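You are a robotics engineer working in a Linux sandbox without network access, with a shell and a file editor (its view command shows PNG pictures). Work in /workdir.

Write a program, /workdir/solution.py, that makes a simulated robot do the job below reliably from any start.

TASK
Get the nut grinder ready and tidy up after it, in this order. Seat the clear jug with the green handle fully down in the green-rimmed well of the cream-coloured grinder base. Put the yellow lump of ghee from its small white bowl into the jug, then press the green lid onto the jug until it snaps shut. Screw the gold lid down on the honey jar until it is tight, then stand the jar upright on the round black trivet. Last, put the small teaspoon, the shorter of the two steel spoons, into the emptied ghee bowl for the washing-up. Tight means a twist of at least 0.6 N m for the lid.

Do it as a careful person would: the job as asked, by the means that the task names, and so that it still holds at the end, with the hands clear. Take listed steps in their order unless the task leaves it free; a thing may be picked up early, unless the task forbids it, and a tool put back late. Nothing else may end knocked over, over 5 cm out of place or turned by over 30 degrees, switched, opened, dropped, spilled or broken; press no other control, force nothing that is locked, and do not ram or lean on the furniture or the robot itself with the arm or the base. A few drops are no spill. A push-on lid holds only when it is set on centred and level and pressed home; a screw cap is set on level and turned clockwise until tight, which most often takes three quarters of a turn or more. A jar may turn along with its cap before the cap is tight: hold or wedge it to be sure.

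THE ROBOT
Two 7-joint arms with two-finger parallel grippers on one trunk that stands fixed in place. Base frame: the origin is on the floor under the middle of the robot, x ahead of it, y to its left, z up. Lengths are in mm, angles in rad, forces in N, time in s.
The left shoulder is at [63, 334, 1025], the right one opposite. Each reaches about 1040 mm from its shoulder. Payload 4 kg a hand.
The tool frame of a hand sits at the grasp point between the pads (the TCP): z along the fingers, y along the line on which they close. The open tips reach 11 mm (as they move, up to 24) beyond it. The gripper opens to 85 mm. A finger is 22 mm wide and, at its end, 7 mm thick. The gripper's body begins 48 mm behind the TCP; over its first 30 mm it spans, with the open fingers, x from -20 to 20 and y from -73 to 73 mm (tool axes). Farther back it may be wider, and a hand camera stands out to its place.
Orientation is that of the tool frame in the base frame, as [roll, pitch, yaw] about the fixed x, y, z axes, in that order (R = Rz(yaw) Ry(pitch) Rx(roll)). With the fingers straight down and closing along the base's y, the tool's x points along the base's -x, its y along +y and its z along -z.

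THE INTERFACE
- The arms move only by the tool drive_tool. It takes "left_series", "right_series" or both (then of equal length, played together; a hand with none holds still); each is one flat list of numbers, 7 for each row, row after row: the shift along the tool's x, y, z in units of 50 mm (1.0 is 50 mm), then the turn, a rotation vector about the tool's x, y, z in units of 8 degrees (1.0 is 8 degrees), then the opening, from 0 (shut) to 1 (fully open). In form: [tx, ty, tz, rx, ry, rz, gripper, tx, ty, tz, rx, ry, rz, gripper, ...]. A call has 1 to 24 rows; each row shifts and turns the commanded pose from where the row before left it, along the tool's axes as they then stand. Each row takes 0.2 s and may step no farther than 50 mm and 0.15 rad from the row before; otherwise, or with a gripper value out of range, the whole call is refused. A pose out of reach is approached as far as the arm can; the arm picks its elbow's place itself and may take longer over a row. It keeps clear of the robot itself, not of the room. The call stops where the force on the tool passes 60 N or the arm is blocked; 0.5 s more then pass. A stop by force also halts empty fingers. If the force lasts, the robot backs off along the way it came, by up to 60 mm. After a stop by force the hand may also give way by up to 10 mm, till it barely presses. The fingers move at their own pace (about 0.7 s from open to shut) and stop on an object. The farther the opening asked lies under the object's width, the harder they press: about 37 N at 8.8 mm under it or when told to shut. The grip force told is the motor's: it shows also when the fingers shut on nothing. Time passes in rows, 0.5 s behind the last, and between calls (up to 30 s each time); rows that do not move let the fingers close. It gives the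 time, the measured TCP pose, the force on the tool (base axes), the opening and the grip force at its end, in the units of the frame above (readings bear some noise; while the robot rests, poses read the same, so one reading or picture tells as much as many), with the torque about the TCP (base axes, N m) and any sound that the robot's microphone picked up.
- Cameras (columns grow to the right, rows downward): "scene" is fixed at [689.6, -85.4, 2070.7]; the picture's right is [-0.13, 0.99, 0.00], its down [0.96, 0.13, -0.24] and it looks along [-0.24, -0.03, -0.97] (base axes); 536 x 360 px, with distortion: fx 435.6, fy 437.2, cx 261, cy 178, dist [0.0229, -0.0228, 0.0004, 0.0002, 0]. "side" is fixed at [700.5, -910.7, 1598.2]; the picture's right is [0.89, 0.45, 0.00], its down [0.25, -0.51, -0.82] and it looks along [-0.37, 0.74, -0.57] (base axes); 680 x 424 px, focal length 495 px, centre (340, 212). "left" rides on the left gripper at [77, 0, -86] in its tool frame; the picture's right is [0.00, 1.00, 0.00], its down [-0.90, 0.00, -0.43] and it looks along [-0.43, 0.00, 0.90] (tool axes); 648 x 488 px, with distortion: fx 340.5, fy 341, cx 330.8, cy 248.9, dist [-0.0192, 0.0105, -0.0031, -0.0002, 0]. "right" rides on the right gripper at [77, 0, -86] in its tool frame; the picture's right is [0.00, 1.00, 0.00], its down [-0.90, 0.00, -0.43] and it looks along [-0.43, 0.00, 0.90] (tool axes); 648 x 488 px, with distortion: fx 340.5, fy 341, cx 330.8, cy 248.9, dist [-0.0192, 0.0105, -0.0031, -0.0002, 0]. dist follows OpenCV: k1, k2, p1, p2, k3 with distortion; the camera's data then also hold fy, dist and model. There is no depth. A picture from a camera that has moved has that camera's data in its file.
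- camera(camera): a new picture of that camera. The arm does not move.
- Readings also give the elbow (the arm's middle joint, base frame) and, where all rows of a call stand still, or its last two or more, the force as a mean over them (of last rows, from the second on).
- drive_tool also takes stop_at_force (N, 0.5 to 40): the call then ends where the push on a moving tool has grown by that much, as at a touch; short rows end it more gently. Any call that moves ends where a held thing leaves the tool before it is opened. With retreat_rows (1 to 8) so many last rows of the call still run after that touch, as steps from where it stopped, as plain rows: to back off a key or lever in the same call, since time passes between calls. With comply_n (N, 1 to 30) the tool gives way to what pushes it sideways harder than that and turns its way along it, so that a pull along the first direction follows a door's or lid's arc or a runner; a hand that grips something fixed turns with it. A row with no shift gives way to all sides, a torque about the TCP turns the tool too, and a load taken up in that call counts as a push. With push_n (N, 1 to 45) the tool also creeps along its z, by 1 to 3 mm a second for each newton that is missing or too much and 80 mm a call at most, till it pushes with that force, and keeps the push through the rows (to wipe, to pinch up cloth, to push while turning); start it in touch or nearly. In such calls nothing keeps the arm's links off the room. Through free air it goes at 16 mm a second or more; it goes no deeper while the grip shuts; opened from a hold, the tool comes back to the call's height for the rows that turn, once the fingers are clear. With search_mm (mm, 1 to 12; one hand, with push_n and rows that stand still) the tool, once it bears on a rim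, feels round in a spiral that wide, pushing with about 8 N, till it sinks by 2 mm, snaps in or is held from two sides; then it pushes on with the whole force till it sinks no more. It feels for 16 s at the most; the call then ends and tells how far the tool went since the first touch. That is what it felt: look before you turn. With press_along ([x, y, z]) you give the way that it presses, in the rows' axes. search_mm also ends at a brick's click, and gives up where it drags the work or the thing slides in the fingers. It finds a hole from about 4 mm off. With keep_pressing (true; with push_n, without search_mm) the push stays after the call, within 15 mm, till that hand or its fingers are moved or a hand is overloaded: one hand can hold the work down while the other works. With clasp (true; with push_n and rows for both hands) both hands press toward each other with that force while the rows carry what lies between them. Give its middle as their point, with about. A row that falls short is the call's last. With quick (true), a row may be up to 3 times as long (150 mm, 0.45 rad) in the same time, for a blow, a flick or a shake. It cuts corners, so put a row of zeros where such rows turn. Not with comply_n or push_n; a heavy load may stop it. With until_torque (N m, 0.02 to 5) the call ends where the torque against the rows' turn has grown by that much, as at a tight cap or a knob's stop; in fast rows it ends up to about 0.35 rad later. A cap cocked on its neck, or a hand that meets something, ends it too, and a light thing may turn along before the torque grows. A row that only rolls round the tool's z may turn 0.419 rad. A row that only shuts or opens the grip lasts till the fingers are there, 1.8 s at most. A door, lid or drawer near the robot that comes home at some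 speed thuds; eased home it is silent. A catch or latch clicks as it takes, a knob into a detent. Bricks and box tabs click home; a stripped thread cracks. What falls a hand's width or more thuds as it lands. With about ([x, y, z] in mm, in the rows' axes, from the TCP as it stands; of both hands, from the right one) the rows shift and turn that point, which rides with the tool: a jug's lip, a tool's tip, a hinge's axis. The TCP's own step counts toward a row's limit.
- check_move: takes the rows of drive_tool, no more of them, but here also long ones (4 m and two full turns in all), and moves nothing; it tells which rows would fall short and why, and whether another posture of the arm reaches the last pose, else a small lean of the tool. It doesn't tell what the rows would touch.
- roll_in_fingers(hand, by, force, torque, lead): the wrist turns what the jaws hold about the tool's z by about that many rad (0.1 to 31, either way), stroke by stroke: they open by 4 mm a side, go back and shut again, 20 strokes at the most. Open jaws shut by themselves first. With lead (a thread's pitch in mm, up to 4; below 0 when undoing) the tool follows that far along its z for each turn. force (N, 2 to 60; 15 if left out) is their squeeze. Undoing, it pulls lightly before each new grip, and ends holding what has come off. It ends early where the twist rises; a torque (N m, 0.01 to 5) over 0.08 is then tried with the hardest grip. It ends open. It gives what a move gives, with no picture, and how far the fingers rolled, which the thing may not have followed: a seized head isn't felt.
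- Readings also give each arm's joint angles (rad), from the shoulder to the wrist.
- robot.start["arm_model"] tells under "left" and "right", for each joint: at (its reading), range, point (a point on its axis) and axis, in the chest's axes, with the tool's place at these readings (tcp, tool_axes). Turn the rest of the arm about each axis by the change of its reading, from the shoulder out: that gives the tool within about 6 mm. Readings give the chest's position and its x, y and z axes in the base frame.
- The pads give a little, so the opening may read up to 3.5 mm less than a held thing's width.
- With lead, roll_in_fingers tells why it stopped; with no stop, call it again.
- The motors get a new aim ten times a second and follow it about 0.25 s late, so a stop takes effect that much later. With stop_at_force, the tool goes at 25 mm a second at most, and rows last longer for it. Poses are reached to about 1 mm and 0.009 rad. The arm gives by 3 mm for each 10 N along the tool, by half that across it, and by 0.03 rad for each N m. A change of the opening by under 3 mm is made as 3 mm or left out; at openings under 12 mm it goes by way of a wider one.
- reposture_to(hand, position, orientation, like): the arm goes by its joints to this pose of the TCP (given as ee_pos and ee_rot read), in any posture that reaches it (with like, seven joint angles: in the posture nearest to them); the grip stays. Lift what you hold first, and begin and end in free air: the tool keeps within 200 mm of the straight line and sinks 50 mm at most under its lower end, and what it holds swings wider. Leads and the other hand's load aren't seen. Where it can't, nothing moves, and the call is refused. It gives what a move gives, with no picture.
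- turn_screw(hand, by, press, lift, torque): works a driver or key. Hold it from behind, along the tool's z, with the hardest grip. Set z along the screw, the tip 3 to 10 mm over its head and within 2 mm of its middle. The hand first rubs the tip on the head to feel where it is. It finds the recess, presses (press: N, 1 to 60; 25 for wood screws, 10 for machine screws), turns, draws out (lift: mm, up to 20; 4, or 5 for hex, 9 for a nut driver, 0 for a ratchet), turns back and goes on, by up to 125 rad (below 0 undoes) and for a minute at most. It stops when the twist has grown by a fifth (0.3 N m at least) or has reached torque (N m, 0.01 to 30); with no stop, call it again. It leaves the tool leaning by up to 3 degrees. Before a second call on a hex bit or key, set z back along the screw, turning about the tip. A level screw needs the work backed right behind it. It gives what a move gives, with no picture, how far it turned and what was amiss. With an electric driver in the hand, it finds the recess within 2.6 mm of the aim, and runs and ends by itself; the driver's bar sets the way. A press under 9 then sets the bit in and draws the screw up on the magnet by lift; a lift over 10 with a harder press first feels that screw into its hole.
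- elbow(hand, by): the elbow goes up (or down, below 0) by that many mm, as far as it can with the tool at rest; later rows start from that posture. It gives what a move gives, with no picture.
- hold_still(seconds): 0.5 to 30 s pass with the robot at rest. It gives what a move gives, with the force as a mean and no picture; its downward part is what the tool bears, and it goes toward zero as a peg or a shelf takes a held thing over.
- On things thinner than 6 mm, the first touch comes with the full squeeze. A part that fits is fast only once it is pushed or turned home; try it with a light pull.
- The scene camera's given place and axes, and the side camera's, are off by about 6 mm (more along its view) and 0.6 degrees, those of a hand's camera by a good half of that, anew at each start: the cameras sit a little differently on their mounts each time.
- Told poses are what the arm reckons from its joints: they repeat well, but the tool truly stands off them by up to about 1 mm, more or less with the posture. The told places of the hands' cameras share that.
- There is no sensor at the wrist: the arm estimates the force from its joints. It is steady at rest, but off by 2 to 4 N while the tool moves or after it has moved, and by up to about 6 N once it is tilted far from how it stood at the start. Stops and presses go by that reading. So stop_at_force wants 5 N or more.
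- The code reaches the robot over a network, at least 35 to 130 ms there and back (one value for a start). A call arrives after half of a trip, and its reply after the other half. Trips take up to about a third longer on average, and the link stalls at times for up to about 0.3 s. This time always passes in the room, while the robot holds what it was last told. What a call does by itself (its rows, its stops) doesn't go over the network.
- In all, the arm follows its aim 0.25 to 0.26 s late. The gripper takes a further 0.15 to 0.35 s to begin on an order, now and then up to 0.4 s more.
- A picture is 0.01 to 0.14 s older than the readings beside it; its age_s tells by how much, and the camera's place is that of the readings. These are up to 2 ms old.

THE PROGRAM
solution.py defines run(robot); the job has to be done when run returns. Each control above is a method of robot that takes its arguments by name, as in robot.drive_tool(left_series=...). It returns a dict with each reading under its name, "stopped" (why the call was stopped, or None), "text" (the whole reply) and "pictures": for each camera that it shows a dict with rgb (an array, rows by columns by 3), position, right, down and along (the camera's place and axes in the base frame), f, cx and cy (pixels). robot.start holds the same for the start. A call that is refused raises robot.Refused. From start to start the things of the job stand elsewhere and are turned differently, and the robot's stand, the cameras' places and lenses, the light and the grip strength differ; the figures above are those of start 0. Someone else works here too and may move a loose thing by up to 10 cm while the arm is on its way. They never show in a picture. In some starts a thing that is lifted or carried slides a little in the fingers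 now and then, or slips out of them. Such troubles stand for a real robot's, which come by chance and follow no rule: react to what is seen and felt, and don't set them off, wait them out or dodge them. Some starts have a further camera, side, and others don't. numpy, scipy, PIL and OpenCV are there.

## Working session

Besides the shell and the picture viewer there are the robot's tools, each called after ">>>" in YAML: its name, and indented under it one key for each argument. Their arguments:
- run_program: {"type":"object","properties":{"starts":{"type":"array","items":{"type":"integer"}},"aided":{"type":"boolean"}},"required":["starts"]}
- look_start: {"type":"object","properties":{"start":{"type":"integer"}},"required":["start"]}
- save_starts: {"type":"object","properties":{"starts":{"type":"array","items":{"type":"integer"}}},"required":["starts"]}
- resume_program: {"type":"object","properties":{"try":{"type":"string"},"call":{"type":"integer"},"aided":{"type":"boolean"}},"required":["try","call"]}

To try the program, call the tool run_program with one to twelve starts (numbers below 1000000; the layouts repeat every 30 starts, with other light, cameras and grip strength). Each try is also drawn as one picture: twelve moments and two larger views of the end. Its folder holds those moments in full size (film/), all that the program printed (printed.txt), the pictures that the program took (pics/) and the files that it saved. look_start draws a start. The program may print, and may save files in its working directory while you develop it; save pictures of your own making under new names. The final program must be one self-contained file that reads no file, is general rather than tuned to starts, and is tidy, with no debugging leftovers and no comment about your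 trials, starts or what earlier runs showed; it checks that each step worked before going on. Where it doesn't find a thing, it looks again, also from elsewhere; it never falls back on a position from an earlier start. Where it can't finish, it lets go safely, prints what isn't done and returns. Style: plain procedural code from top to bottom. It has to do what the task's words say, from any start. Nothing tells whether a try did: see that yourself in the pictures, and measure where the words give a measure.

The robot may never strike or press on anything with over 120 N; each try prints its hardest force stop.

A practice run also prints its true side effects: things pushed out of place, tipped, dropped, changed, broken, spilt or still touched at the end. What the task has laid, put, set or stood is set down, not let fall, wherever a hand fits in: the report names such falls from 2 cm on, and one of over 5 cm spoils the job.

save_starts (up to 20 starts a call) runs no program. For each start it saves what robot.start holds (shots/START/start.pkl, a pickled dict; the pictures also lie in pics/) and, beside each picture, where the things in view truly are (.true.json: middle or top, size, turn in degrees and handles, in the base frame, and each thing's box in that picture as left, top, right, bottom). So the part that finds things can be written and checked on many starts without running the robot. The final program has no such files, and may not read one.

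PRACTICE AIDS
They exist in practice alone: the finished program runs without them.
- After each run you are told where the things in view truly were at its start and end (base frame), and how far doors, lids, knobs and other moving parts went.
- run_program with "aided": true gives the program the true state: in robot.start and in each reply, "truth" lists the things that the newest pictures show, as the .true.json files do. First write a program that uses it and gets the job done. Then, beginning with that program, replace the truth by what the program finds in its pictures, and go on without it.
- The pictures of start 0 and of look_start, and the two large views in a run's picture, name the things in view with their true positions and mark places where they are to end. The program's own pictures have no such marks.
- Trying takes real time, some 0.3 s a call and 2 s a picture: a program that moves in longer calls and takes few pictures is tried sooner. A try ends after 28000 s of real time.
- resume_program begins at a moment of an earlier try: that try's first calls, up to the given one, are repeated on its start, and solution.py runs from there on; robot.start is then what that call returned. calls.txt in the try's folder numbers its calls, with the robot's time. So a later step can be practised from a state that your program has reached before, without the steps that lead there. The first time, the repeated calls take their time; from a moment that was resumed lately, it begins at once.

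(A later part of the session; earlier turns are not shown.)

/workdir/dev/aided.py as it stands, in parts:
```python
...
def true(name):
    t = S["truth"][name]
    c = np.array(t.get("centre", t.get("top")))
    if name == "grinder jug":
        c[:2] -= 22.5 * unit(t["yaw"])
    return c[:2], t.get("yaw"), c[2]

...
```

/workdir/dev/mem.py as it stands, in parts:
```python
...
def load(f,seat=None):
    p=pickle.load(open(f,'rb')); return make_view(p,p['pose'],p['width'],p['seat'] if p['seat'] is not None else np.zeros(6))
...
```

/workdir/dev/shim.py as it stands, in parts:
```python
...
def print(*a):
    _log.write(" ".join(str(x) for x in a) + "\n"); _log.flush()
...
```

```bash
cd /workdir; ls runs/046_start5010 | head; ls runs/046_start5010/film | head -20; sed -n '1,3p;250,256p' runs/046_start5010/calls.txt | cut -c1-260
```

```text
calls.txt
film
film.png
pics
printed.txt
solution.py
00_0s.png
01_24s.png
02_57s.png
03_82s.png
04_117s.png
05_151s.png
06_216s.png
07_279s.png
08_350s.png
09_438s.png
10_590s.png
11_700s.png
1 5.4 s drive_tool
2 6.3 s drive_tool
3 11.4 s drive_tool
250 450.9 s camera
251 452.9 s drive_tool
252 452.9 s camera
253 458.9 s drive_tool
254 458.9 s camera
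255 463.1 s drive_tool
256 463.2 s camera
```

View /workdir/runs/046_start5014/film.png

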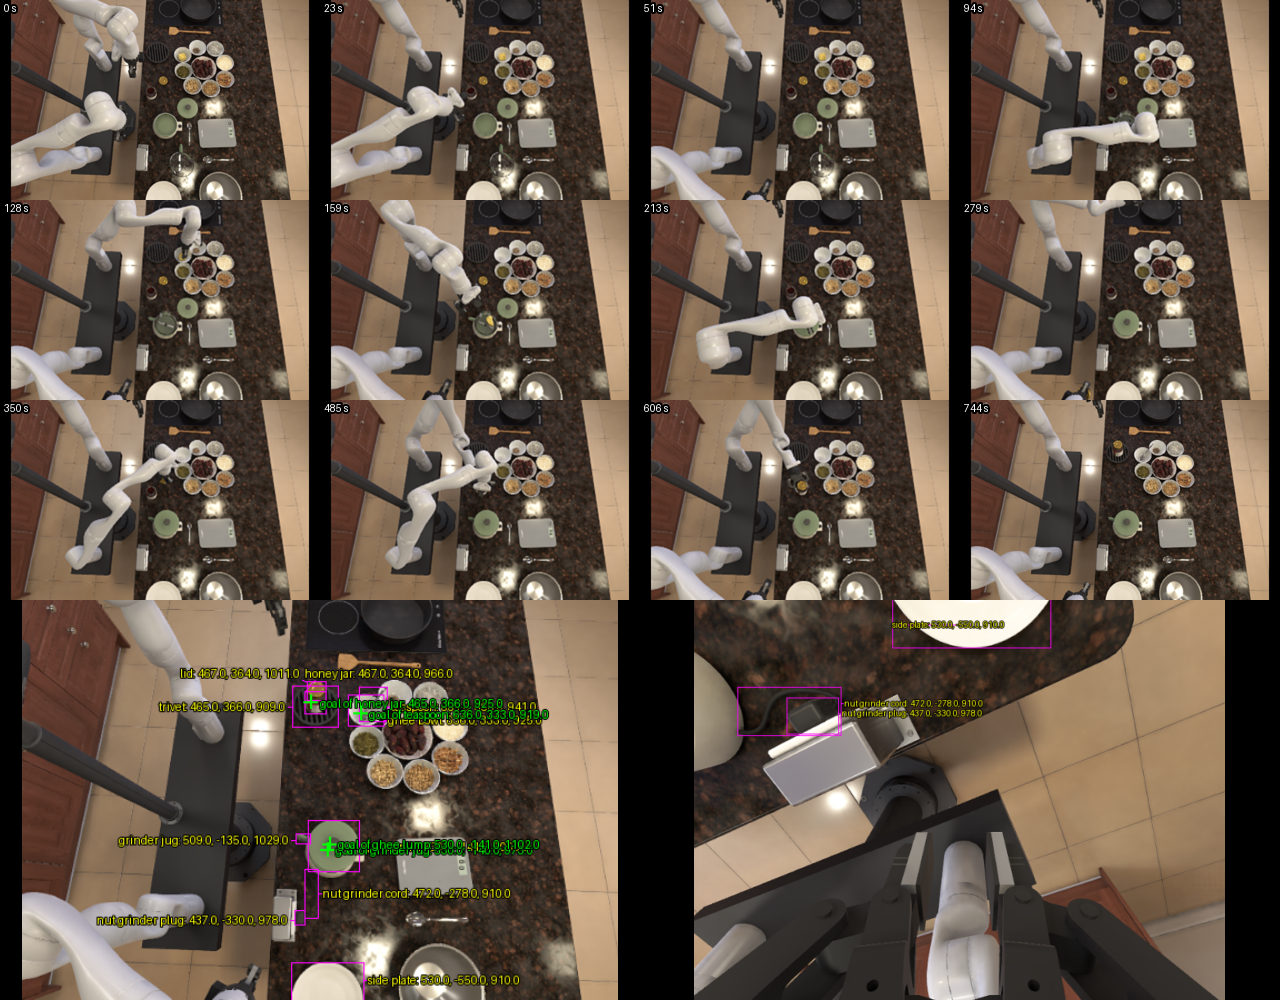

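>>> run_program:
  starts: [5020,5021,5022,5023,5024,5025,5026,5027,5028,5029]

```text
start 5020: the program ran to its end; ended at 912 s after 478 calls; force stops 0; side effects: none; picture: runs/047_start5020/film.png
truly, at the start (base frame, mm): grinder jug middle [520.0, -328.0, 955.0], turned 90.0 degrees; grinder well top [430.0, -140.0, 973.0], turned 90.0 degrees; ghee lump middle [534.0, 336.0, 919.0]; honey jar middle [291.0, 32.0, 948.0], turned -75.0 degrees; trivet middle [328.0, 361.0, 909.0], turned -84.0 degrees; teaspoon middle [424.0, -307.0, 907.0], turned 93.0 degrees; ghee bowl middle [535.0, 335.0, 925.0], turned 90.0 degrees; nut grinder plug middle [337.0, -330.0, 978.0], turned 90.0 degrees; nut grinder middle [443.0, -140.0, 944.0], turned 90.0 degrees; lid middle [410.0, 160.0, 907.0], turned 90.0 degrees; nut grinder cord middle [372.0, -278.0, 910.0]; pulse key middle [519.0, -140.0, 931.0], slid to -0.0 (shut 0.0, open 2.0); pumpkin seed bowl middle [540.0, 219.0, 925.0], turned 90.0 degrees; cashew bowl middle [596.0, 118.0, 925.0], turned 90.0 degrees; grinder beater middle [520.0, -348.0, 916.0], turned to 0.0 degrees (shut 0.0, open 360.0); date middle [624.0, 229.0, 947.0], turned 87.0 degrees
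truly, at the end (base frame, mm): grinder jug middle [409.0, -134.0, 1029.0], turned 165.0 degrees; grinder well top [430.0, -140.0, 973.0], turned 90.0 degrees; ghee lump middle [459.0, -117.0, 1001.0]; honey jar middle [331.0, 361.0, 966.0], turned -92.0 degrees; trivet middle [328.0, 361.0, 909.0], turned -84.0 degrees; teaspoon middle [562.0, 376.0, 944.0], turned -121.0 degrees; ghee bowl middle [538.0, 335.0, 925.0], turned 96.0 degrees; lid middle [331.0, 361.0, 1011.0], turned 47.0 degrees; nut grinder plug middle [337.0, -330.0, 978.0], turned 90.0 degrees; side plate middle [430.0, -550.0, 910.0], turned 90.0 degrees; nut grinder cord middle [372.0, -278.0, 910.0]; grinder lid middle [430.0, -139.0, 1093.0], turned 84.0 degrees; wooden spatula middle [590.0, 545.0, 906.0], turned 178.0 degrees; cardamom bowl middle [636.0, 392.0, 925.0], turned 89.0 degrees; pumpkin seed bowl middle [540.0, 219.0, 925.0], turned 90.0 degrees; date middle [607.0, 263.0, 941.0], turned 90.0 degrees
truly, parts that move: pulse key slides from 0 (shut) to 2 (open) mm: -0 at the start, -0 to -0 on the way, -0 at the end; grinder beater turns from 0 (shut) to 360 (open) degrees: 0 at the start, -0.7 to 0 on the way, -0.7 at the end
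Setback while trying to screw the gold lid tight on the honey jar: the jar slid out of the fingers
Setback while trying to screw the gold lid tight on the honey jar: the fingers missed the gold lid
All done.

start 5021: the program ran to its end; ended at 640 s after 333 calls; force stops 0; side effects: none; picture: runs/047_start5021/film.png
truly, at the start (base frame, mm): grinder jug middle [570.0, -278.0, 955.0], turned 90.0 degrees; grinder well top [480.0, -90.0, 973.0], turned 90.0 degrees; ghee lump middle [584.0, 385.0, 919.0]; honey jar middle [400.0, 96.0, 948.0], turned 140.0 degrees; trivet middle [402.0, 410.0, 909.0], turned 132.0 degrees; teaspoon middle [630.0, -130.0, 907.0], turned 90.0 degrees; ghee bowl middle [585.0, 385.0, 925.0], turned 90.0 degrees; nut grinder plug middle [387.0, -280.0, 978.0], turned 90.0 degrees; lid middle [460.0, 210.0, 907.0], turned 90.0 degrees; nut grinder middle [493.0, -90.0, 944.0], turned 90.0 degrees; nut grinder cord middle [422.0, -228.0, 910.0]; pulse key middle [569.0, -90.0, 931.0], slid to -0.0 (shut 0.0, open 2.0); pumpkin seed bowl middle [590.0, 269.0, 925.0], turned 90.0 degrees; grinder beater middle [570.0, -298.0, 916.0], turned to 0.0 degrees (shut 0.0, open 360.0); cashew bowl middle [646.0, 168.0, 925.0], turned 90.0 degrees; grinder lid middle [620.0, 30.0, 918.0], turned 90.0 degrees
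truly, at the end (base frame, mm): grinder jug middle [460.0, -86.0, 1029.0], turned 166.0 degrees; grinder well top [480.0, -90.0, 973.0], turned 90.0 degrees; ghee lump middle [484.0, -63.0, 1002.0]; honey jar middle [401.0, 408.0, 966.0], turned 150.0 degrees; trivet middle [402.0, 410.0, 909.0], turned 132.0 degrees; teaspoon middle [606.0, 413.0, 941.0], turned -127.0 degrees; ghee bowl middle [585.0, 384.0, 925.0], turned 90.0 degrees; lid middle [401.0, 408.0, 1011.0], turned 99.0 degrees; nut grinder plug middle [387.0, -280.0, 978.0], turned 90.0 degrees; side plate middle [480.0, -500.0, 910.0], turned 90.0 degrees; nut grinder cord middle [422.0, -228.0, 910.0]; grinder lid middle [480.0, -91.0, 1093.0], turned 87.0 degrees; pumpkin seed bowl middle [590.0, 269.0, 925.0], turned 90.0 degrees; date middle [657.0, 313.0, 941.0], turned 90.0 degrees; wooden spatula middle [640.0, 595.0, 906.0], turned 178.0 degrees; cardamom bowl middle [686.0, 442.0, 925.0], turned 90.0 degrees
truly, parts that move: pulse key slides from 0 (shut) to 2 (open) mm: -0 at the start, -0 to -0 on the way, -0 at the end; grinder beater turns from 0 (shut) to 360 (open) degrees: 0 at the start, 0 to 9.7 on the way, 9.6 at the end; kitchen scale tare button slides from 0 (shut) to 2 (open) mm: -0 at the start, -0 to -0 on the way, -0 at the end
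All done.

start 5022: the program ran to its end; ended at 623 s after 335 calls; force stops 0; side effects: none; picture: runs/047_start5022/film.png
truly, at the start (base frame, mm): grinder jug middle [570.0, -328.0, 955.0], turned 90.0 degrees; grinder well top [480.0, -140.0, 973.0], turned 90.0 degrees; ghee lump middle [584.0, 335.0, 919.0]; honey jar middle [340.0, 152.0, 948.0], turned -80.0 degrees; trivet middle [415.0, 310.0, 909.0], turned 93.0 degrees; teaspoon middle [630.0, -180.0, 907.0], turned 90.0 degrees; ghee bowl middle [585.0, 335.0, 925.0], turned 90.0 degrees; lid middle [460.0, 160.0, 907.0], turned 90.0 degrees; side plate middle [480.0, -550.0, 910.0], turned 90.0 degrees; nut grinder plug middle [387.0, -330.0, 978.0], turned 90.0 degrees; pumpkin seed bowl middle [590.0, 219.0, 925.0], turned 90.0 degrees; nut grinder middle [493.0, -140.0, 944.0], turned 90.0 degrees; cashew bowl middle [646.0, 118.0, 925.0], turned 90.0 degrees; date middle [674.0, 229.0, 947.0], turned 87.0 degrees; date middle [657.0, 263.0, 941.0], turned 90.0 degrees; date middle [674.0, 207.0, 936.0], turned 113.0 degrees
truly, at the end (base frame, mm): grinder jug middle [460.0, -134.0, 1029.0], turned 167.0 degrees; grinder well top [480.0, -140.0, 973.0], turned 90.0 degrees; ghee lump middle [504.0, -119.0, 1000.0]; honey jar middle [417.0, 309.0, 966.0], turned -78.0 degrees; trivet middle [415.0, 310.0, 909.0], turned 93.0 degrees; teaspoon middle [608.0, 369.0, 942.0], turned -123.0 degrees; ghee bowl middle [587.0, 336.0, 925.0], turned 97.0 degrees; lid middle [417.0, 309.0, 1011.0], turned 84.0 degrees; nut grinder plug middle [387.0, -330.0, 978.0], turned 90.0 degrees; side plate middle [480.0, -550.0, 910.0], turned 90.0 degrees; nut grinder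 cord middle [422.0, -278.0, 910.0]; grinder lid middle [481.0, -139.0, 1093.0], turned 85.0 degrees; wooden spatula middle [640.0, 545.0, 906.0], turned 178.0 degrees; nut grinder middle [493.0, -140.0, 944.0], turned 90.0 degrees; pumpkin seed bowl middle [590.0, 219.0, 925.0], turned 90.0 degrees; cardamom bowl middle [686.0, 392.0, 925.0], turned 89.0 degrees
truly, parts that move: pulse key slides from 0 (shut) to 2 (open) mm: -0 at the start, -0 to -0 on the way, -0 at the end; grinder beater turns from 0 (shut) to 360 (open) degrees: 0 at the start, -12.3 to 0.5 on the way, -12.3 at the end
All done.

start 5023: the program ran to its end; ended at 614 s after 335 calls; force stops 0; side effects: none; picture: runs/047_start5023/film.png
truly, at the start (base frame, mm): grinder jug middle [570.0, -278.0, 955.0], turned 90.0 degrees; grinder well top [480.0, -90.0, 973.0], turned 90.0 degrees; ghee lump middle [584.0, 386.0, 919.0]; honey jar middle [463.0, 92.0, 948.0], turned 14.0 degrees; trivet middle [416.0, 415.0, 909.0], turned 107.0 degrees; teaspoon middle [630.0, -130.0, 907.0], turned 90.0 degrees; ghee bowl middle [585.0, 385.0, 925.0], turned 90.0 degrees; nut grinder plug middle [387.0, -280.0, 978.0], turned 90.0 degrees; nut grinder middle [493.0, -90.0, 944.0], turned 90.0 degrees; nut grinder cord middle [422.0, -228.0, 910.0]; lid middle [460.0, 210.0, 907.0], turned 90.0 degrees; pulse key middle [569.0, -90.0, 931.0], slid to -0.0 (shut 0.0, open 2.0); grinder beater middle [570.0, -298.0, 916.0], turned to 0.0 degrees (shut 0.0, open 360.0); pumpkin seed bowl middle [590.0, 269.0, 925.0], turned 90.0 degrees; cashew bowl middle [646.0, 168.0, 925.0], turned 90.0 degrees; grinder lid middle [620.0, 30.0, 918.0], turned 90.0 degrees
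truly, at the end (base frame, mm): grinder jug middle [458.0, -84.0, 1029.0], turned 165.0 degrees; grinder well top [480.0, -90.0, 973.0], turned 90.0 degrees; ghee lump middle [459.0, -119.0, 1000.0]; honey jar middle [418.0, 414.0, 966.0], turned 12.0 degrees; trivet middle [416.0, 415.0, 909.0], turned 107.0 degrees; teaspoon middle [606.0, 412.0, 941.0], turned -127.0 degrees; ghee bowl middle [584.0, 383.0, 925.0], turned 90.0 degrees; lid middle [418.0, 414.0, 1011.0], turned 101.0 degrees; nut grinder plug middle [387.0, -280.0, 978.0], turned 90.0 degrees; side plate middle [480.0, -500.0, 910.0], turned 90.0 degrees; nut grinder cord middle [422.0, -228.0, 910.0]; grinder lid middle [479.0, -90.0, 1093.0], turned 87.0 degrees; pumpkin seed bowl middle [590.0, 269.0, 925.0], turned 90.0 degrees; wooden spatula middle [640.0, 595.0, 906.0], turned 178.0 degrees; date middle [657.0, 313.0, 941.0], turned 90.0 degrees; cardamom bowl middle [686.0, 442.0, 925.0], turned 90.0 degrees
truly, parts that move: pulse key slides from 0 (shut) to 2 (open) mm: -0 at the start, -0 to -0 on the way, -0 at the end; grinder beater turns from 0 (shut) to 360 (open) degrees: 0 at the start, 0 to 0.2 on the way, 0.2 at the end; kitchen scale tare button slides from 0 (shut) to 2 (open) mm: -0 at the start, -0 to -0 on the way, -0 at the end
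All done.

start 5024: the program ran to its end; ended at 642 s after 346 calls; force stops 0; side effects: none; picture: runs/047_start5024/film.png
truly, at the start (base frame, mm): grinder jug middle [520.0, -278.0, 955.0], turned 90.0 degrees; grinder well top [430.0, -90.0, 973.0], turned 90.0 degrees; ghee lump middle [534.0, 386.0, 919.0]; honey jar middle [315.0, 249.0, 948.0], turned 102.0 degrees; trivet middle [338.0, 416.0, 909.0], turned 166.0 degrees; teaspoon middle [580.0, -130.0, 907.0], turned 90.0 degrees; ghee bowl middle [535.0, 385.0, 925.0], turned 90.0 degrees; nut grinder plug middle [337.0, -280.0, 978.0], turned 90.0 degrees; nut grinder middle [443.0, -90.0, 944.0], turned 90.0 degrees; lid middle [410.0, 210.0, 907.0], turned 90.0 degrees; nut grinder cord middle [372.0, -228.0, 910.0]; pulse key middle [519.0, -90.0, 931.0], slid to -0.0 (shut 0.0, open 2.0); pumpkin seed bowl middle [540.0, 269.0, 925.0], turned 90.0 degrees; grinder beater middle [520.0, -298.0, 916.0], turned to 0.0 degrees (shut 0.0, open 360.0); cashew bowl middle [596.0, 168.0, 925.0], turned 90.0 degrees; grinder lid middle [570.0, 30.0, 918.0], turned 90.0 degrees
truly, at the end (base frame, mm): grinder jug middle [410.0, -86.0, 1029.0], turned 165.0 degrees; grinder well top [430.0, -90.0, 973.0], turned 90.0 degrees; ghee lump middle [406.0, -116.0, 1000.0]; honey jar middle [339.0, 415.0, 966.0], turned 103.0 degrees; trivet middle [338.0, 416.0, 909.0], turned 166.0 degrees; teaspoon middle [559.0, 421.0, 943.0], turned -124.0 degrees; ghee bowl middle [535.0, 385.0, 925.0], turned 90.0 degrees; lid middle [339.0, 415.0, 1011.0], turned 130.0 degrees; nut grinder plug middle [337.0, -280.0, 978.0], turned 90.0 degrees; side plate middle [430.0, -500.0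, 910.0], turned 90.0 degrees; nut grinder cord middle [372.0, -228.0, 910.0]; pumpkin seed bowl middle [540.0, 269.0, 925.0], turned 90.0 degrees; grinder lid middle [430.0, -91.0, 1093.0], turned 88.0 degrees; date middle [607.0, 313.0, 941.0], turned 90.0 degrees; wooden spatula middle [590.0, 595.0, 906.0], turned 178.0 degrees; cardamom bowl middle [636.0, 442.0, 925.0], turned 90.0 degrees
truly, parts that move: pulse key slides from 0 (shut) to 2 (open) mm: -0 at the start, -0 to -0 on the way, -0 at the end; grinder beater turns from 0 (shut) to 360 (open) degrees: 0 at the start, -5.6 to 0.1 on the way, -5.6 at the end; kitchen scale tare button slides from 0 (shut) to 2 (open) mm: -0 at the start, -0 to -0 on the way, -0 at the end
All done.

start 5025: the program ran to its end; ended at 654 s after 337 calls; force stops 0; side effects: none; picture: runs/047_start5025/film.png
truly, at the start (base frame, mm): grinder jug middle [520.0, -328.0, 955.0], turned 90.0 degrees; grinder well top [430.0, -140.0, 973.0], turned 90.0 degrees; ghee lump middle [534.0, 335.0, 919.0]; honey jar middle [301.0, 163.0, 948.0], turned 33.0 degrees; trivet middle [359.0, 340.0, 909.0], turned 13.0 degrees; teaspoon middle [580.0, -180.0, 907.0], turned 90.0 degrees; ghee bowl middle [535.0, 335.0, 925.0], turned 90.0 degrees; lid middle [410.0, 160.0, 907.0], turned 90.0 degrees; nut grinder plug middle [337.0, -330.0, 978.0], turned 90.0 degrees; nut grinder middle [443.0, -140.0, 944.0], turned 90.0 degrees; pumpkin seed bowl middle [540.0, 219.0, 925.0], turned 90.0 degrees; nut grinder cord middle [372.0, -278.0, 910.0]; pulse key middle [519.0, -140.0, 931.0], slid to -0.0 (shut 0.0, open 2.0); cashew bowl middle [596.0, 118.0, 925.0], turned 90.0 degrees; grinder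 lid middle [570.0, -20.0, 918.0], turned 90.0 degrees; date middle [624.0, 229.0, 947.0], turned 87.0 degrees
truly, at the end (base frame, mm): grinder jug middle [409.0, -134.0, 1029.0], turned 165.0 degrees; grinder well top [430.0, -140.0, 973.0], turned 90.0 degrees; ghee lump middle [398.0, -154.0, 1001.0]; honey jar middle [359.0, 340.0, 966.0], turned 36.0 degrees; trivet middle [359.0, 340.0, 909.0], turned 13.0 degrees; teaspoon middle [558.0, 375.0, 943.0], turned -117.0 degrees; ghee bowl middle [538.0, 336.0, 925.0], turned 99.0 degrees; lid middle [359.0, 340.0, 1011.0], turned 90.0 degrees; nut grinder plug middle [337.0, -330.0, 978.0], turned 90.0 degrees; side plate middle [430.0, -550.0, 910.0], turned 90.0 degrees; nut grinder cord middle [372.0, -278.0, 910.0]; grinder lid middle [430.0, -139.0, 1093.0], turned 86.0 degrees; wooden spatula middle [590.0, 545.0, 906.0], turned 178.0 degrees; grinder beater middle [428.0, -138.0, 990.0], turned to -13.6 degrees (shut 0.0, open 360.0); cardamom bowl middle [636.0, 393.0, 925.0], turned 88.0 degrees; pumpkin seed bowl middle [540.0, 219.0, 925.0], turned 90.0 degrees
truly, parts that move: pulse key slides from 0 (shut) to 2 (open) mm: -0 at the start, -0 to -0 on the way, -0 at the end; grinder beater turns from 0 (shut) to 360 (open) degrees: 0 at the start, -13.6 to 0 on the way, -13.6 at the end; kitchen scale tare button slides from 0 (shut) to 2 (open) mm: -0 at the start, -0 to -0 on the way, -0 at the end
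All done.

start 5026: the program ran to its end; ended at 691 s after 370 calls; force stops 0; side effects: none; picture: runs/047_start5026/film.png
truly, at the start (base frame, mm): grinder jug middle [520.0, -328.0, 955.0], turned 90.0 degrees; grinder well top [430.0, -140.0, 973.0], turned 90.0 degrees; ghee lump middle [534.0, 335.0, 919.0]; honey jar middle [295.0, 65.0, 948.0], turned 5.0 degrees; trivet middle [338.0, 318.0, 909.0], turned 155.0 degrees; teaspoon middle [580.0, -180.0, 907.0], turned 90.0 degrees; ghee bowl middle [535.0, 335.0, 925.0], turned 90.0 degrees; nut grinder plug middle [337.0, -330.0, 978.0], turned 90.0 degrees; nut grinder middle [443.0, -140.0, 944.0], turned 90.0 degrees; lid middle [410.0, 160.0, 907.0], turned 90.0 degrees; nut grinder cord middle [372.0, -278.0, 910.0]; pulse key middle [519.0, -140.0, 931.0], slid to -0.0 (shut 0.0, open 2.0); pumpkin seed bowl middle [540.0, 219.0, 925.0], turned 90.0 degrees; cashew bowl middle [596.0, 118.0, 925.0], turned 90.0 degrees; grinder beater middle [520.0, -348.0, 916.0], turned to 0.0 degrees (shut 0.0, open 360.0); date middle [624.0, 229.0, 947.0], turned 87.0 degrees
truly, at the end (base frame, mm): grinder jug middle [410.0, -135.0, 1029.0], turned 165.0 degrees; grinder well top [430.0, -140.0, 973.0], turned 90.0 degrees; ghee lump middle [423.0, -120.0, 1009.0]; honey jar middle [337.0, 317.0, 966.0], turned 5.0 degrees; trivet middle [338.0, 318.0, 909.0], turned 155.0 degrees; teaspoon middle [559.0, 367.0, 942.0], turned -122.0 degrees; ghee bowl middle [539.0, 333.0, 925.0], turned 92.0 degrees; lid middle [337.0, 317.0, 1011.0], turned 66.0 degrees; nut grinder plug middle [337.0, -330.0, 978.0], turned 90.0 degrees; side plate middle [430.0, -550.0, 910.0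], turned 90.0 degrees; nut grinder cord middle [372.0, -278.0, 910.0]; grinder lid middle [431.0, -141.0, 1093.0], turned 85.0 degrees; wooden spatula middle [590.0, 545.0, 906.0], turned 178.0 degrees; grinder beater middle [429.0, -140.0, 990.0], turned to 2.0 degrees (shut 0.0, open 360.0); cardamom bowl middle [637.0, 392.0, 925.0], turned 90.0 degrees; pumpkin seed bowl middle [541.0, 218.0, 925.0], turned 87.0 degrees
truly, parts that move: pulse key slides from 0 (shut) to 2 (open) mm: -0 at the start, -0 to -0 on the way, -0 at the end; grinder beater turns from 0 (shut) to 360 (open) degrees: 0 at the start, 0 to 2.1 on the way, 2 at the end; kitchen scale tare button slides from 0 (shut) to 2 (open) mm: -0 at the start, -0 to -0 on the way, -0 at the end
Setback while trying to put the ghee into the jug: stopped in row 2 (left hand): the held thing left the tool; the commanded pose is now the measured one
All done.

start 5027: the program ran to its end; ended at 811 s after 409 calls; force stops 0; side effects: none; picture: runs/047_start5027/film.png
truly, at the start (base frame, mm): grinder jug middle [520.0, -328.0, 955.0], turned 90.0 degrees; grinder well top [430.0, -140.0, 973.0], turned 90.0 degrees; ghee lump middle [534.0, 335.0, 919.0]; honey jar middle [424.0, 48.0, 948.0], turned -6.0 degrees; trivet middle [341.0, 319.0, 909.0], turned -106.0 degrees; teaspoon middle [580.0, -180.0, 907.0], turned 90.0 degrees; ghee bowl middle [535.0, 335.0, 925.0], turned 90.0 degrees; nut grinder plug middle [337.0, -330.0, 978.0], turned 90.0 degrees; nut grinder middle [443.0, -140.0, 944.0], turned 90.0 degrees; lid middle [410.0, 160.0, 907.0], turned 90.0 degrees; nut grinder cord middle [372.0, -278.0, 910.0]; pulse key middle [519.0, -140.0,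 931.0], slid to -0.0 (shut 0.0, open 2.0); pumpkin seed bowl middle [540.0, 219.0, 925.0], turned 90.0 degrees; cashew bowl middle [596.0, 118.0, 925.0], turned 90.0 degrees; grinder lid middle [570.0, -20.0, 918.0], turned 90.0 degrees; date middle [624.0, 229.0, 947.0], turned 87.0 degrees
truly, at the end (base frame, mm): grinder jug middle [410.0, -136.0, 1029.0], turned 165.0 degrees; grinder well top [430.0, -140.0, 973.0], turned 90.0 degrees; ghee lump middle [460.0, -120.0, 1000.0]; honey jar middle [342.0, 316.0, 966.0], turned -11.0 degrees; trivet middle [341.0, 319.0, 909.0], turned -106.0 degrees; teaspoon middle [615.0, -132.0, 907.0], turned 85.0 degrees; ghee bowl middle [536.0, 333.0, 925.0], turned 89.0 degrees; lid middle [342.0, 316.0, 1011.0], turned 71.0 degrees; nut grinder plug middle [337.0, -330.0, 978.0], turned 90.0 degrees; side plate middle [430.0, -550.0, 910.0], turned 90.0 degrees; nut grinder cord middle [372.0, -278.0, 910.0]; grinder lid middle [430.0, -141.0, 1093.0], turned 86.0 degrees; wooden spatula middle [590.0, 545.0, 906.0], turned 178.0 degrees; cardamom bowl middle [636.0, 392.0, 925.0], turned 90.0 degrees; pumpkin seed bowl middle [540.0, 219.0, 925.0], turned 90.0 degrees; date middle [607.0, 263.0, 941.0], turned 90.0 degrees
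truly, parts that move: pulse key slides from 0 (shut) to 2 (open) mm: -0 at the start, -0 to -0 on the way, -0 at the end; grinder beater turns from 0 (shut) to 360 (open) degrees: 0 at the start, -4.8 to 0 on the way, -4.8 at the end; kitchen scale tare button slides from 0 (shut) to 2 (open) mm: -0 at the start, -0 to -0 on the way, -0 at the end
Setback while trying to put the teaspoon into the ghee bowl: the teaspoon is no longer where it was
Setback while trying to put the teaspoon into the ghee bowl: something bars the way to the teaspoon
Setback while trying to put the teaspoon into the ghee bowl: something bars the way to the teaspoon
Setback while trying to put the teaspoon into the ghee bowl: something bars the way to the teaspoon
Setback while trying to put the teaspoon into the ghee bowl: something bars the way to the teaspoon
Setback while trying to put the teaspoon into the ghee bowl: something bars the way to the teaspoon
Setback while trying to put the teaspoon into the ghee bowl: something bars the way to the teaspoon
Setback while trying to put the teaspoon into the ghee bowl: something bars the way to the teaspoon
Not done: put the teaspoon into the ghee bowl

start 5028: the program ran to its end; ended at 692 s after 363 calls; force stops 0; side effects: none; picture: runs/047_start5028/film.png
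truly, at the start (base frame, mm): grinder jug middle [520.0, -328.0, 955.0], turned 90.0 degrees; grinder well top [430.0, -140.0, 973.0], turned 90.0 degrees; ghee lump middle [534.0, 335.0, 919.0]; honey jar middle [308.0, 125.0, 948.0], turned 73.0 degrees; trivet middle [374.0, 353.0, 909.0], turned 171.0 degrees; teaspoon middle [580.0, -180.0, 907.0], turned 90.0 degrees; ghee bowl middle [535.0, 335.0, 925.0], turned 90.0 degrees; nut grinder plug middle [337.0, -330.0, 978.0], turned 90.0 degrees; nut grinder middle [443.0, -140.0, 944.0], turned 90.0 degrees; nut grinder cord middle [372.0, -278.0, 910.0]; lid middle [410.0, 160.0, 907.0], turned 90.0 degrees; pulse key middle [519.0, -140.0, 931.0], slid to -0.0 (shut 0.0, open 2.0); pumpkin seed bowl middle [540.0, 219.0, 925.0], turned 90.0 degrees; grinder beater middle [520.0, -348.0, 916.0], turned to 0.0 degrees (shut 0.0, open 360.0); cashew bowl middle [596.0, 118.0, 925.0], turned 90.0 degrees; grinder lid middle [570.0, -20.0, 918.0], turned 90.0 degrees
truly, at the end (base frame, mm): grinder jug middle [410.0, -135.0, 1029.0], turned 166.0 degrees; grinder well top [430.0, -140.0, 973.0], turned 90.0 degrees; ghee lump middle [404.0, -161.0, 997.0]; honey jar middle [375.0, 352.0, 966.0], turned 66.0 degrees; trivet middle [374.0, 353.0, 909.0], turned 171.0 degrees; teaspoon middle [563.0, 373.0, 945.0], turned -126.0 degrees; ghee bowl middle [536.0, 333.0, 925.0], turned 89.0 degrees; lid middle [375.0, 352.0, 1011.0], turned 52.0 degrees; nut grinder plug middle [337.0, -330.0, 978.0], turned 90.0 degrees; side plate middle [430.0, -550.0, 910.0], turned 90.0 degrees; nut grinder cord middle [372.0, -278.0, 910.0]; grinder lid middle [431.0, -141.0, 1093.0], turned 86.0 degrees; wooden spatula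 middle [590.0, 545.0, 906.0], turned 178.0 degrees; grinder beater middle [430.0, -140.0, 990.0], turned to -9.3 degrees (shut 0.0, open 360.0); cardamom bowl middle [636.0, 392.0, 925.0], turned 90.0 degrees; pumpkin seed bowl middle [540.0, 219.0, 925.0], turned 90.0 degrees
truly, parts that move: pulse key slides from 0 (shut) to 2 (open) mm: -0 at the start, -0 to -0 on the way, -0 at the end; grinder beater turns from 0 (shut) to 360 (open) degrees: 0 at the start, -9.3 to 0 on the way, -9.3 at the end; kitchen scale tare button slides from 0 (shut) to 2 (open) mm: -0 at the start, -0 to -0 on the way, -0 at the end
Setback while trying to put the teaspoon into the ghee bowl: stopped in row 3 (right hand): the held thing left the tool; the commanded pose is now the measured one
All done.

start 5029: the program ran to its end; ended at 624 s after 342 calls; force stops 0; side effects: none; picture: runs/047_start5029/film.png
truly, at the start (base frame, mm): grinder jug middle [570.0, -278.0, 955.0], turned 90.0 degrees; grinder well top [480.0, -90.0, 973.0], turned 90.0 degrees; ghee lump middle [584.0, 385.0, 919.0]; honey jar middle [385.0, 102.0, 948.0], turned 46.0 degrees; trivet middle [381.0, 515.0, 909.0], turned 169.0 degrees; teaspoon middle [630.0, -130.0, 907.0], turned 90.0 degrees; ghee bowl middle [585.0, 385.0, 925.0], turned 90.0 degrees; nut grinder plug middle [387.0, -280.0, 978.0], turned 90.0 degrees; nut grinder middle [493.0, -90.0, 944.0], turned 90.0 degrees; nut grinder cord middle [422.0, -228.0, 910.0]; lid middle [460.0, 210.0, 907.0], turned 90.0 degrees; pulse key middle [569.0, -90.0, 931.0], slid to -0.0 (shut 0.0, open 2.0); pumpkin seed bowl middle [590.0, 269.0, 925.0], turned 90.0 degrees; grinder beater middle [570.0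, -298.0, 916.0], turned to 0.0 degrees (shut 0.0, open 360.0); grinder lid middle [620.0, 30.0, 918.0], turned 90.0 degrees; cashew bowl middle [646.0, 168.0, 925.0], turned 90.0 degrees
truly, at the end (base frame, mm): grinder jug middle [459.0, -85.0, 1029.0], turned 166.0 degrees; grinder well top [480.0, -90.0, 973.0], turned 90.0 degrees; ghee lump middle [489.0, -68.0, 1000.0]; honey jar middle [381.0, 515.0, 966.0], turned 61.0 degrees; trivet middle [381.0, 515.0, 909.0], turned 169.0 degrees; teaspoon middle [608.0, 413.0, 941.0], turned -127.0 degrees; ghee bowl middle [585.0, 385.0, 925.0], turned 91.0 degrees; lid middle [381.0, 515.0, 1011.0], turned 98.0 degrees; nut grinder plug middle [387.0, -280.0, 978.0], turned 90.0 degrees; side plate middle [480.0, -500.0, 910.0], turned 90.0 degrees; nut grinder cord middle [422.0, -228.0, 910.0]; grinder lid middle [480.0, -90.0, 1093.0], turned 87.0 degrees; pumpkin seed bowl middle [590.0, 269.0, 925.0], turned 90.0 degrees; date middle [657.0, 313.0, 941.0], turned 90.0 degrees; wooden spatula middle [640.0, 595.0, 906.0], turned 178.0 degrees; cardamom bowl middle [686.0, 442.0, 925.0], turned 90.0 degrees
truly, parts that move: pulse key slides from 0 (shut) to 2 (open) mm: -0 at the start, -0 to -0 on the way, -0 at the end; grinder beater turns from 0 (shut) to 360 (open) degrees: 0 at the start, 0 to 1.4 on the way, 1.4 at the end; kitchen scale tare button slides from 0 (shut) to 2 (open) mm: -0 at the start, -0 to -0 on the way, -0 at the end
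All done.
```

```bash
cd /workdir; ls runs/047_start5027/pics | tail -40 | tr '\n' ' '; tail -100 runs/047_start5027/calls.txt | tr '\n' ';' | cut -c1-2600
```

```text
374_right.json 374_right.png 377_right.json 377_right.png 384_left.json 384_left.png 387_right.json 387_right.png 390_right.json 390_right.png 397_left.json 397_left.png 400_right.json 400_right.png 403_right.json 403_right.png 409_left.json 409_left.png 413_right.json 413_right.png 416_right.json 416_right.png 422_left.json 422_left.png 425_right.json 425_right.png 429_right.json 429_right.png 435_left.json 435_left.png 438_right.json 438_right.png 442_right.json 442_right.png 448_left.json 448_left.png 451_right.json 451_right.png 454_right.json 454_right.png 310 528.6 s camera;311 530.4 s drive_tool;312 530.5 s camera;313 532.5 s drive_tool;314 557.0 s drive_tool;315 557.1 s camera;316 564.6 s drive_tool;317 572.6 s drive_tool;318 572.6 s camera;319 575.9 s drive_tool;320 576.0 s camera;321 577.5 s drive_tool;322 578.9 s drive_tool;323 582.2 s drive_tool;324 584.7 s drive_tool;325 584.7 s camera;326 587.7 s drive_tool;327 590.6 s drive_tool;328 590.6 s camera;329 594.8 s drive_tool;330 594.9 s camera;331 601.8 s drive_tool;332 610.5 s drive_tool;333 610.6 s camera;334 613.7 s drive_tool;335 614.9 s drive_tool;336 617.2 s drive_tool;337 619.9 s drive_tool;338 622.4 s drive_tool;339 622.5 s camera;340 624.7 s drive_tool;341 628.0 s drive_tool;342 628.0 s camera;343 635.1 s drive_tool;344 643.1 s drive_tool;345 643.2 s camera;346 646.2 s drive_tool;347 647.5 s drive_tool;348 649.6 s drive_tool;349 652.7 s drive_tool;350 654.5 s drive_tool;351 654.5 s camera;352 656.7 s drive_tool;353 659.3 s drive_tool;354 659.4 s camera;355 665.9 s drive_tool;356 674.6 s drive_tool;357 674.7 s camera;358 677.5 s drive_tool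;359 678.6 s drive_tool;360 680.0 s drive_tool;361 683.0 s drive_tool;362 684.7 s drive_tool;363 684.8 s camera;364 687.6 s drive_tool;365 690.3 s drive_tool;366 690.3 s camera;367 697.4 s drive_tool;368 705.3 s drive_tool;369 705.4 s camera;370 707.9 s drive_tool;371 709.3 s drive_tool;372 710.6 s drive_tool;373 713.6 s drive_tool;374 716.1 s drive_tool;375 716.2 s camera;376 718.2 s drive_tool;377 721.5 s drive_tool;378 721.6 s camera;379 728.4 s drive_tool;380 736.5 s drive_tool;381 736.5 s camera;382 738.9 s drive_tool;383 741.1 s drive_tool;384 742.5 s drive_tool;385 746.2 s drive_tool;386 748.0 s drive_tool;387 748.1 s camera;388 750.9 s drive_tool;389 754.2 s drive_tool;390 754.3 s camera;391 761.3 s drive_tool;392 769.3 s drive_tool;393 769.4 s camera;394 772.3 s drive_tool;395 773.6 s drive_tool;396 775.8 s drive_tool;397 779.0 s drive_tool;398 780.8 s drive_tool;399 780.8 s camera;400 782.8 s drive_tool;401 786.0 s drive_tool;402 786.0 s camera;403 793.2 s drive_tool;404 801.2 s drive_tool;405 801.2 s camera;406 804.3 s drive_tool;407 805.6 s drive_tool;408 807.9 s drive_tool;409 810.6 s drive_tool;
```

```bash
cd /workdir; python - <<'E'
import cv2,numpy as np
d='runs/047_start5027/pics/'
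ims=[cv2.imread(d+f'{n}_right.png') for n in (374,377,390,403,416,454)]
cv2.imwrite('dev/o.png',np.vstack([np.hstack(ims[:3]),np.hstack(ims[3:])]))
E
```

```text
(no output)
```

View /workdir/dev/o.png

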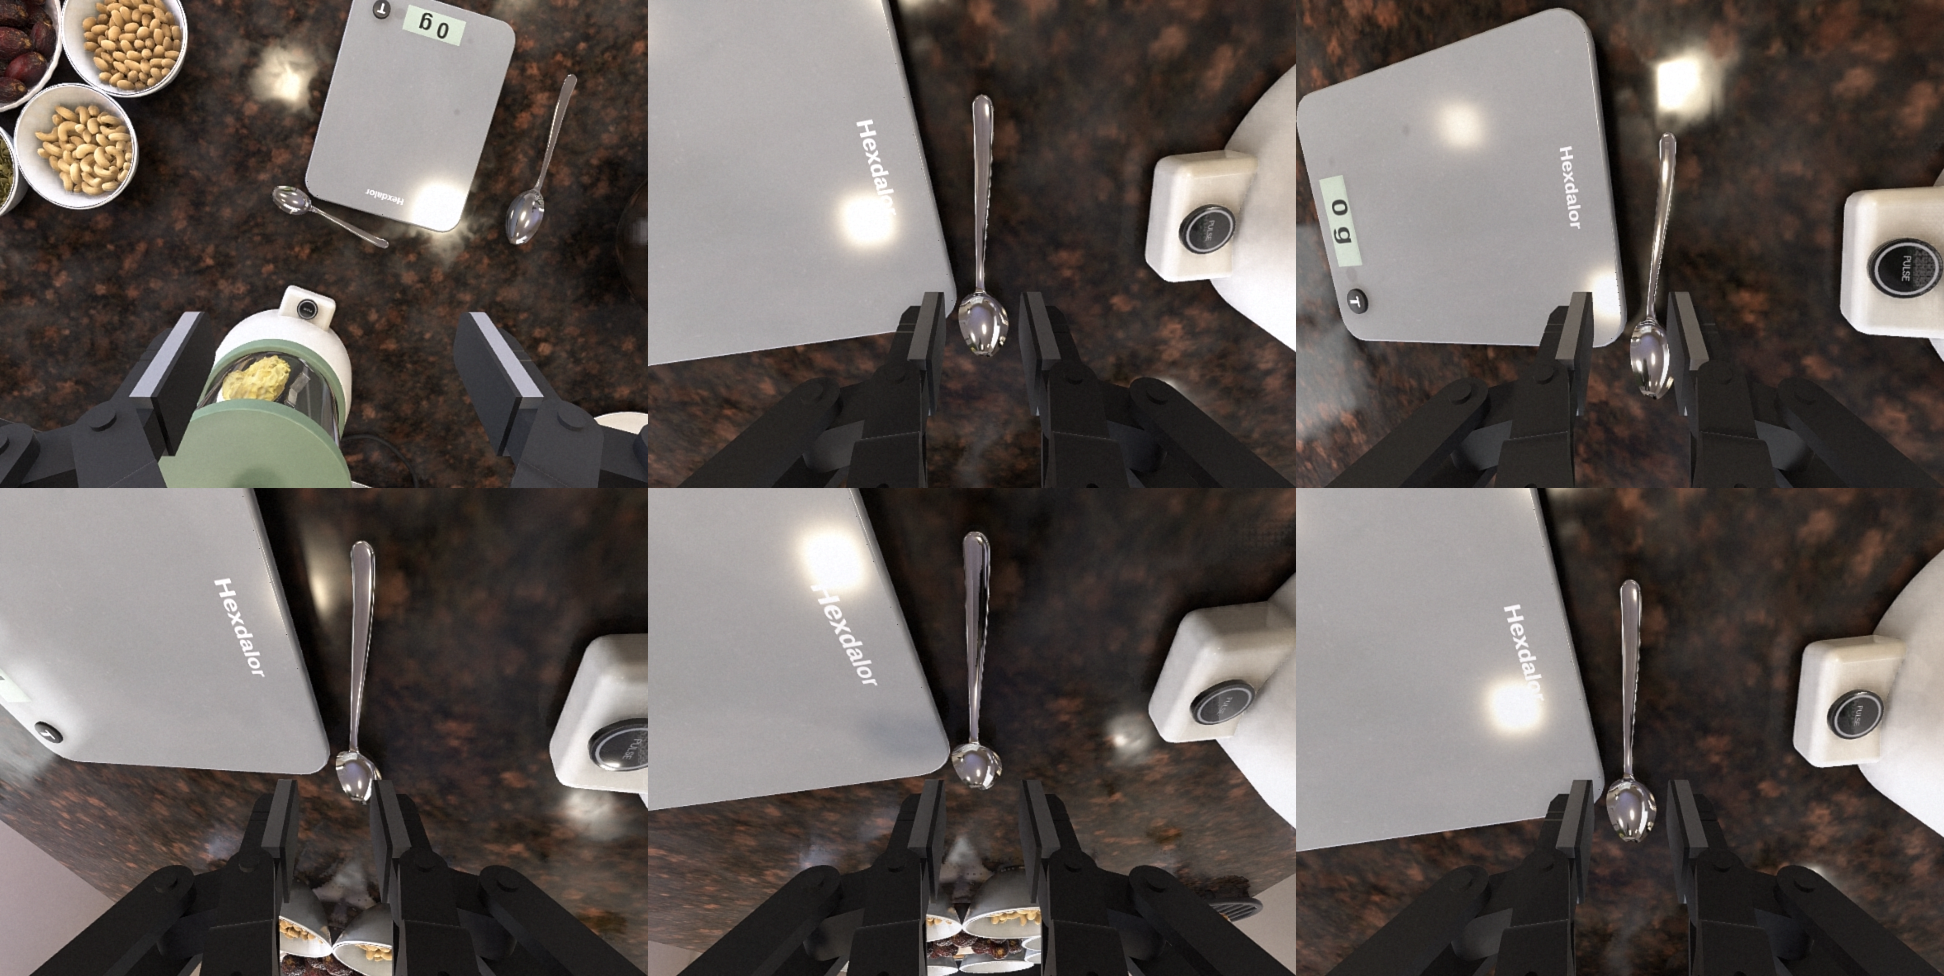

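```bash
cd /workdir; python - <<'E'
import json,glob
seen={}
for f in glob.glob('shots/*/pics/*.true.json')[:200]:
    j=json.load(open(f))
    for t in (j if isinstance(j,list) else j.get('things',j.get('truth',[]))):
        seen.setdefault(t['name'],t)
for k,t in seen.items(): print(k,{a:b for a,b in t.items() if a in('centre','top','size','yaw')})
E
ls runs/047_start5020/pics | grep png | tr '\n' ' '
```

```text
grinder jug {'centre': [491.0, -292.0, 955.0], 'size': [169.0, 124.0, 110.0], 'yaw': 4.0}
grinder well {'top': [430.0, -90.0, 973.0], 'size': [120.0, 120.0], 'yaw': 90.0}
ghee lump {'centre': [534.0, 385.0, 919.0]}
honey jar {'centre': [327.0, 194.0, 948.0], 'size': [70.0, 70.0, 96.0], 'yaw': -82.0}
trivet {'centre': [365.0, 360.0, 909.0], 'size': [160.0, 160.0, 18.0], 'yaw': 93.0}
teaspoon {'centre': [580.0, -130.0, 907.0], 'size': [140.0, 29.0, 14.0], 'yaw': 90.0}
ghee bowl {'centre': [535.0, 385.0, 925.0], 'size': [115.0, 114.0, 49.0], 'yaw': 90.0}
nut grinder {'centre': [443.0, -90.0, 944.0], 'size': [156.0, 181.0, 88.0], 'yaw': 90.0}
nut grinder plug {'centre': [337.0, -280.0, 978.0], 'size': [36.0, 40.0, 43.0], 'yaw': 90.0}
lid {'centre': [410.0, 210.0, 907.0], 'size': [60.0, 59.0, 14.0], 'yaw': 90.0}
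pulse key {'centre': [519.0, -90.0, 931.0]}
nut grinder cord {'centre': [372.0, -228.0, 910.0]}
pumpkin seed bowl {'centre': [540.0, 269.0, 925.0], 'size': [115.0, 114.0, 49.0], 'yaw': 90.0}
grinder beater {'centre': [472.0, -293.0, 916.0]}
grinder lid {'centre': [570.0, 30.0, 918.0], 'size': [134.0, 133.0, 36.0], 'yaw': 90.0}
cashew bowl {'centre': [596.0, 168.0, 925.0], 'size': [115.0, 114.0, 49.0], 'yaw': 90.0}
date {'centre': [624.0, 229.0, 947.0], 'size': [44.0, 23.0, 19.0], 'yaw': 87.0}
side plate {'centre': [480.0, -600.0, 910.0], 'size': [200.0, 197.0, 20.0], 'yaw': 90.0}
000_left.png 000_right.png 000_scene.png 000_side.png 007_right.png 009_right.png 012_right.png 014_right.png 017_right.png 019_right.png 023_left.png 025_left.png 028_left.png 030_left.png 033_left.png 035_left.png 040_right.png 043_right.png 045_right.png 050_right.png 052_right.png 059_right.png 067_right.png 070_right.png 074_left.png 076_left.png 079_left.png 083_left.png 086_left.png 100_left.png 108_left.png 110_left.png 115_right.png 118_right.png 120_right.png 124_right.png 127_right.png 133_right.png 146_right.png 148_right.png 151_left.png 155_right.png 158_right.png 161_right.png 164_right.png 169_right.png 177_right.png 180_right.png 182_right.png 184_right.png 186_right.png 208_left.png 211_right.png 213_right.png 217_right.png 219_right.png 224_right.png 231_right.png 233_right.png 236_right.png 238_right.png 240_right.png 251_right.png 255_right.png 260_right.png 294_left.png 297_right.png 299_right.png 301_right.png 303_right.png 305_right.png 312_right.png 314_right.png 317_right.png 319_right.png 321_right.png 323_right.png 326_right.png 418_left.png 421_left.png 423_left.png 426_right.png 428_right.png 434_right.png 437_right.png 439_right.png 441_right.png 443_right.png 445_right.png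 448_left.png 450_left.png 452_left.png 454_left.png 456_left.png 458_left.png 460_left.png 462_left.png 464_left.png 466_left.png 468_left.png 470_left.png 472_left.png 474_left.png 477_left.png 480_right.png 482_left.png 484_left.png 495_left.png 497_left.png 500_left.png 502_left.png 505_right.png 508_right.png 511_right.png 518_left.png 528_left.png 
```

```bash
cd /workdir; python - <<'E'
import cv2,numpy as np
d='runs/047_start5020/pics/'
ims=[cv2.putText(cv2.resize(cv2.imread(d+f'{n}_right.png'),None,fx=.7,fy=.7),str(n),(5,20),0,.7,(0,255,255),2) for n in (186,211,219,240,251,255,260,297,299,301,303,305)]
cv2.imwrite('dev/o.png',np.vstack([np.hstack(ims[i:i+4]) for i in (0,4,8)]))
E
sed -n 175,275p runs/047_start5020/calls.txt | tr '\n' ';' | sed 's/drive_tool/d/g'
```

```text
175 375.0 s d;176 375.1 s camera;177 376.8 s d;178 376.9 s camera;179 379.0 s d;180 387.1 s d;181 387.2 s camera;182 390.1 s d;183 390.2 s camera;184 392.2 s d;185 393.4 s d;186 395.8 s d;187 398.4 s d;188 398.5 s camera;189 401.7 s d;190 409.5 s reposture_to;191 414.2 s d;192 418.7 s d;193 422.4 s d;194 422.5 s camera;195 427.5 s d;196 427.6 s camera;197 432.1 s d;198 432.2 s camera;199 434.5 s d;200 434.6 s camera;201 436.9 s d;202 436.9 s camera;203 438.9 s d;204 441.0 s d;205 442.2 s d;206 443.4 s d;207 444.8 s d;208 446.0 s d;209 447.2 s d;210 449.9 s d;211 452.6 s d;212 453.8 s d;213 453.8 s camera;214 458.5 s d;215 460.1 s d;216 460.1 s camera;217 462.4 s d;218 464.4 s d;219 469.2 s d;220 470.4 s d;221 470.5 s camera;222 471.4 s d;223 473.3 s d;224 474.0 s d;225 474.8 s d;226 475.6 s d;227 476.4 s d;228 477.2 s d;229 478.0 s d;230 478.8 s d;231 479.5 s d;232 480.3 s d;233 481.1 s d;234 482.3 s d;235 485.2 s d;236 490.8 s d;237 492.3 s d;238 494.8 s d;239 496.0 s d;240 496.8 s d;241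 498.7 s d;242 502.1 s d;243 502.9 s d;244 504.6 s d;245 506.2 s d;246 507.6 s d;247 509.0 s d;248 510.4 s d;249 514.9 s d;250 519.5 s d;251 527.3 s reposture_to;252 528.7 s d;253 528.8 s camera;254 530.4 s d;255 534.4 s d;256 534.4 s camera;257 536.7 s d;258 536.8 s camera;259 538.1 s d;260 538.2 s camera;261 540.4 s d;262 540.5 s camera;263 542.0 s d;264 542.0 s camera;265 546.4 s d;266 554.2 s reposture_to;267 558.9 s d;268 563.4 s d;269 567.4 s d;270 567.5 s camera;271 569.5 s d;272 569.6 s camera;273 574.8 s d;274 574.9 s camera;275 579.2 s d;
```

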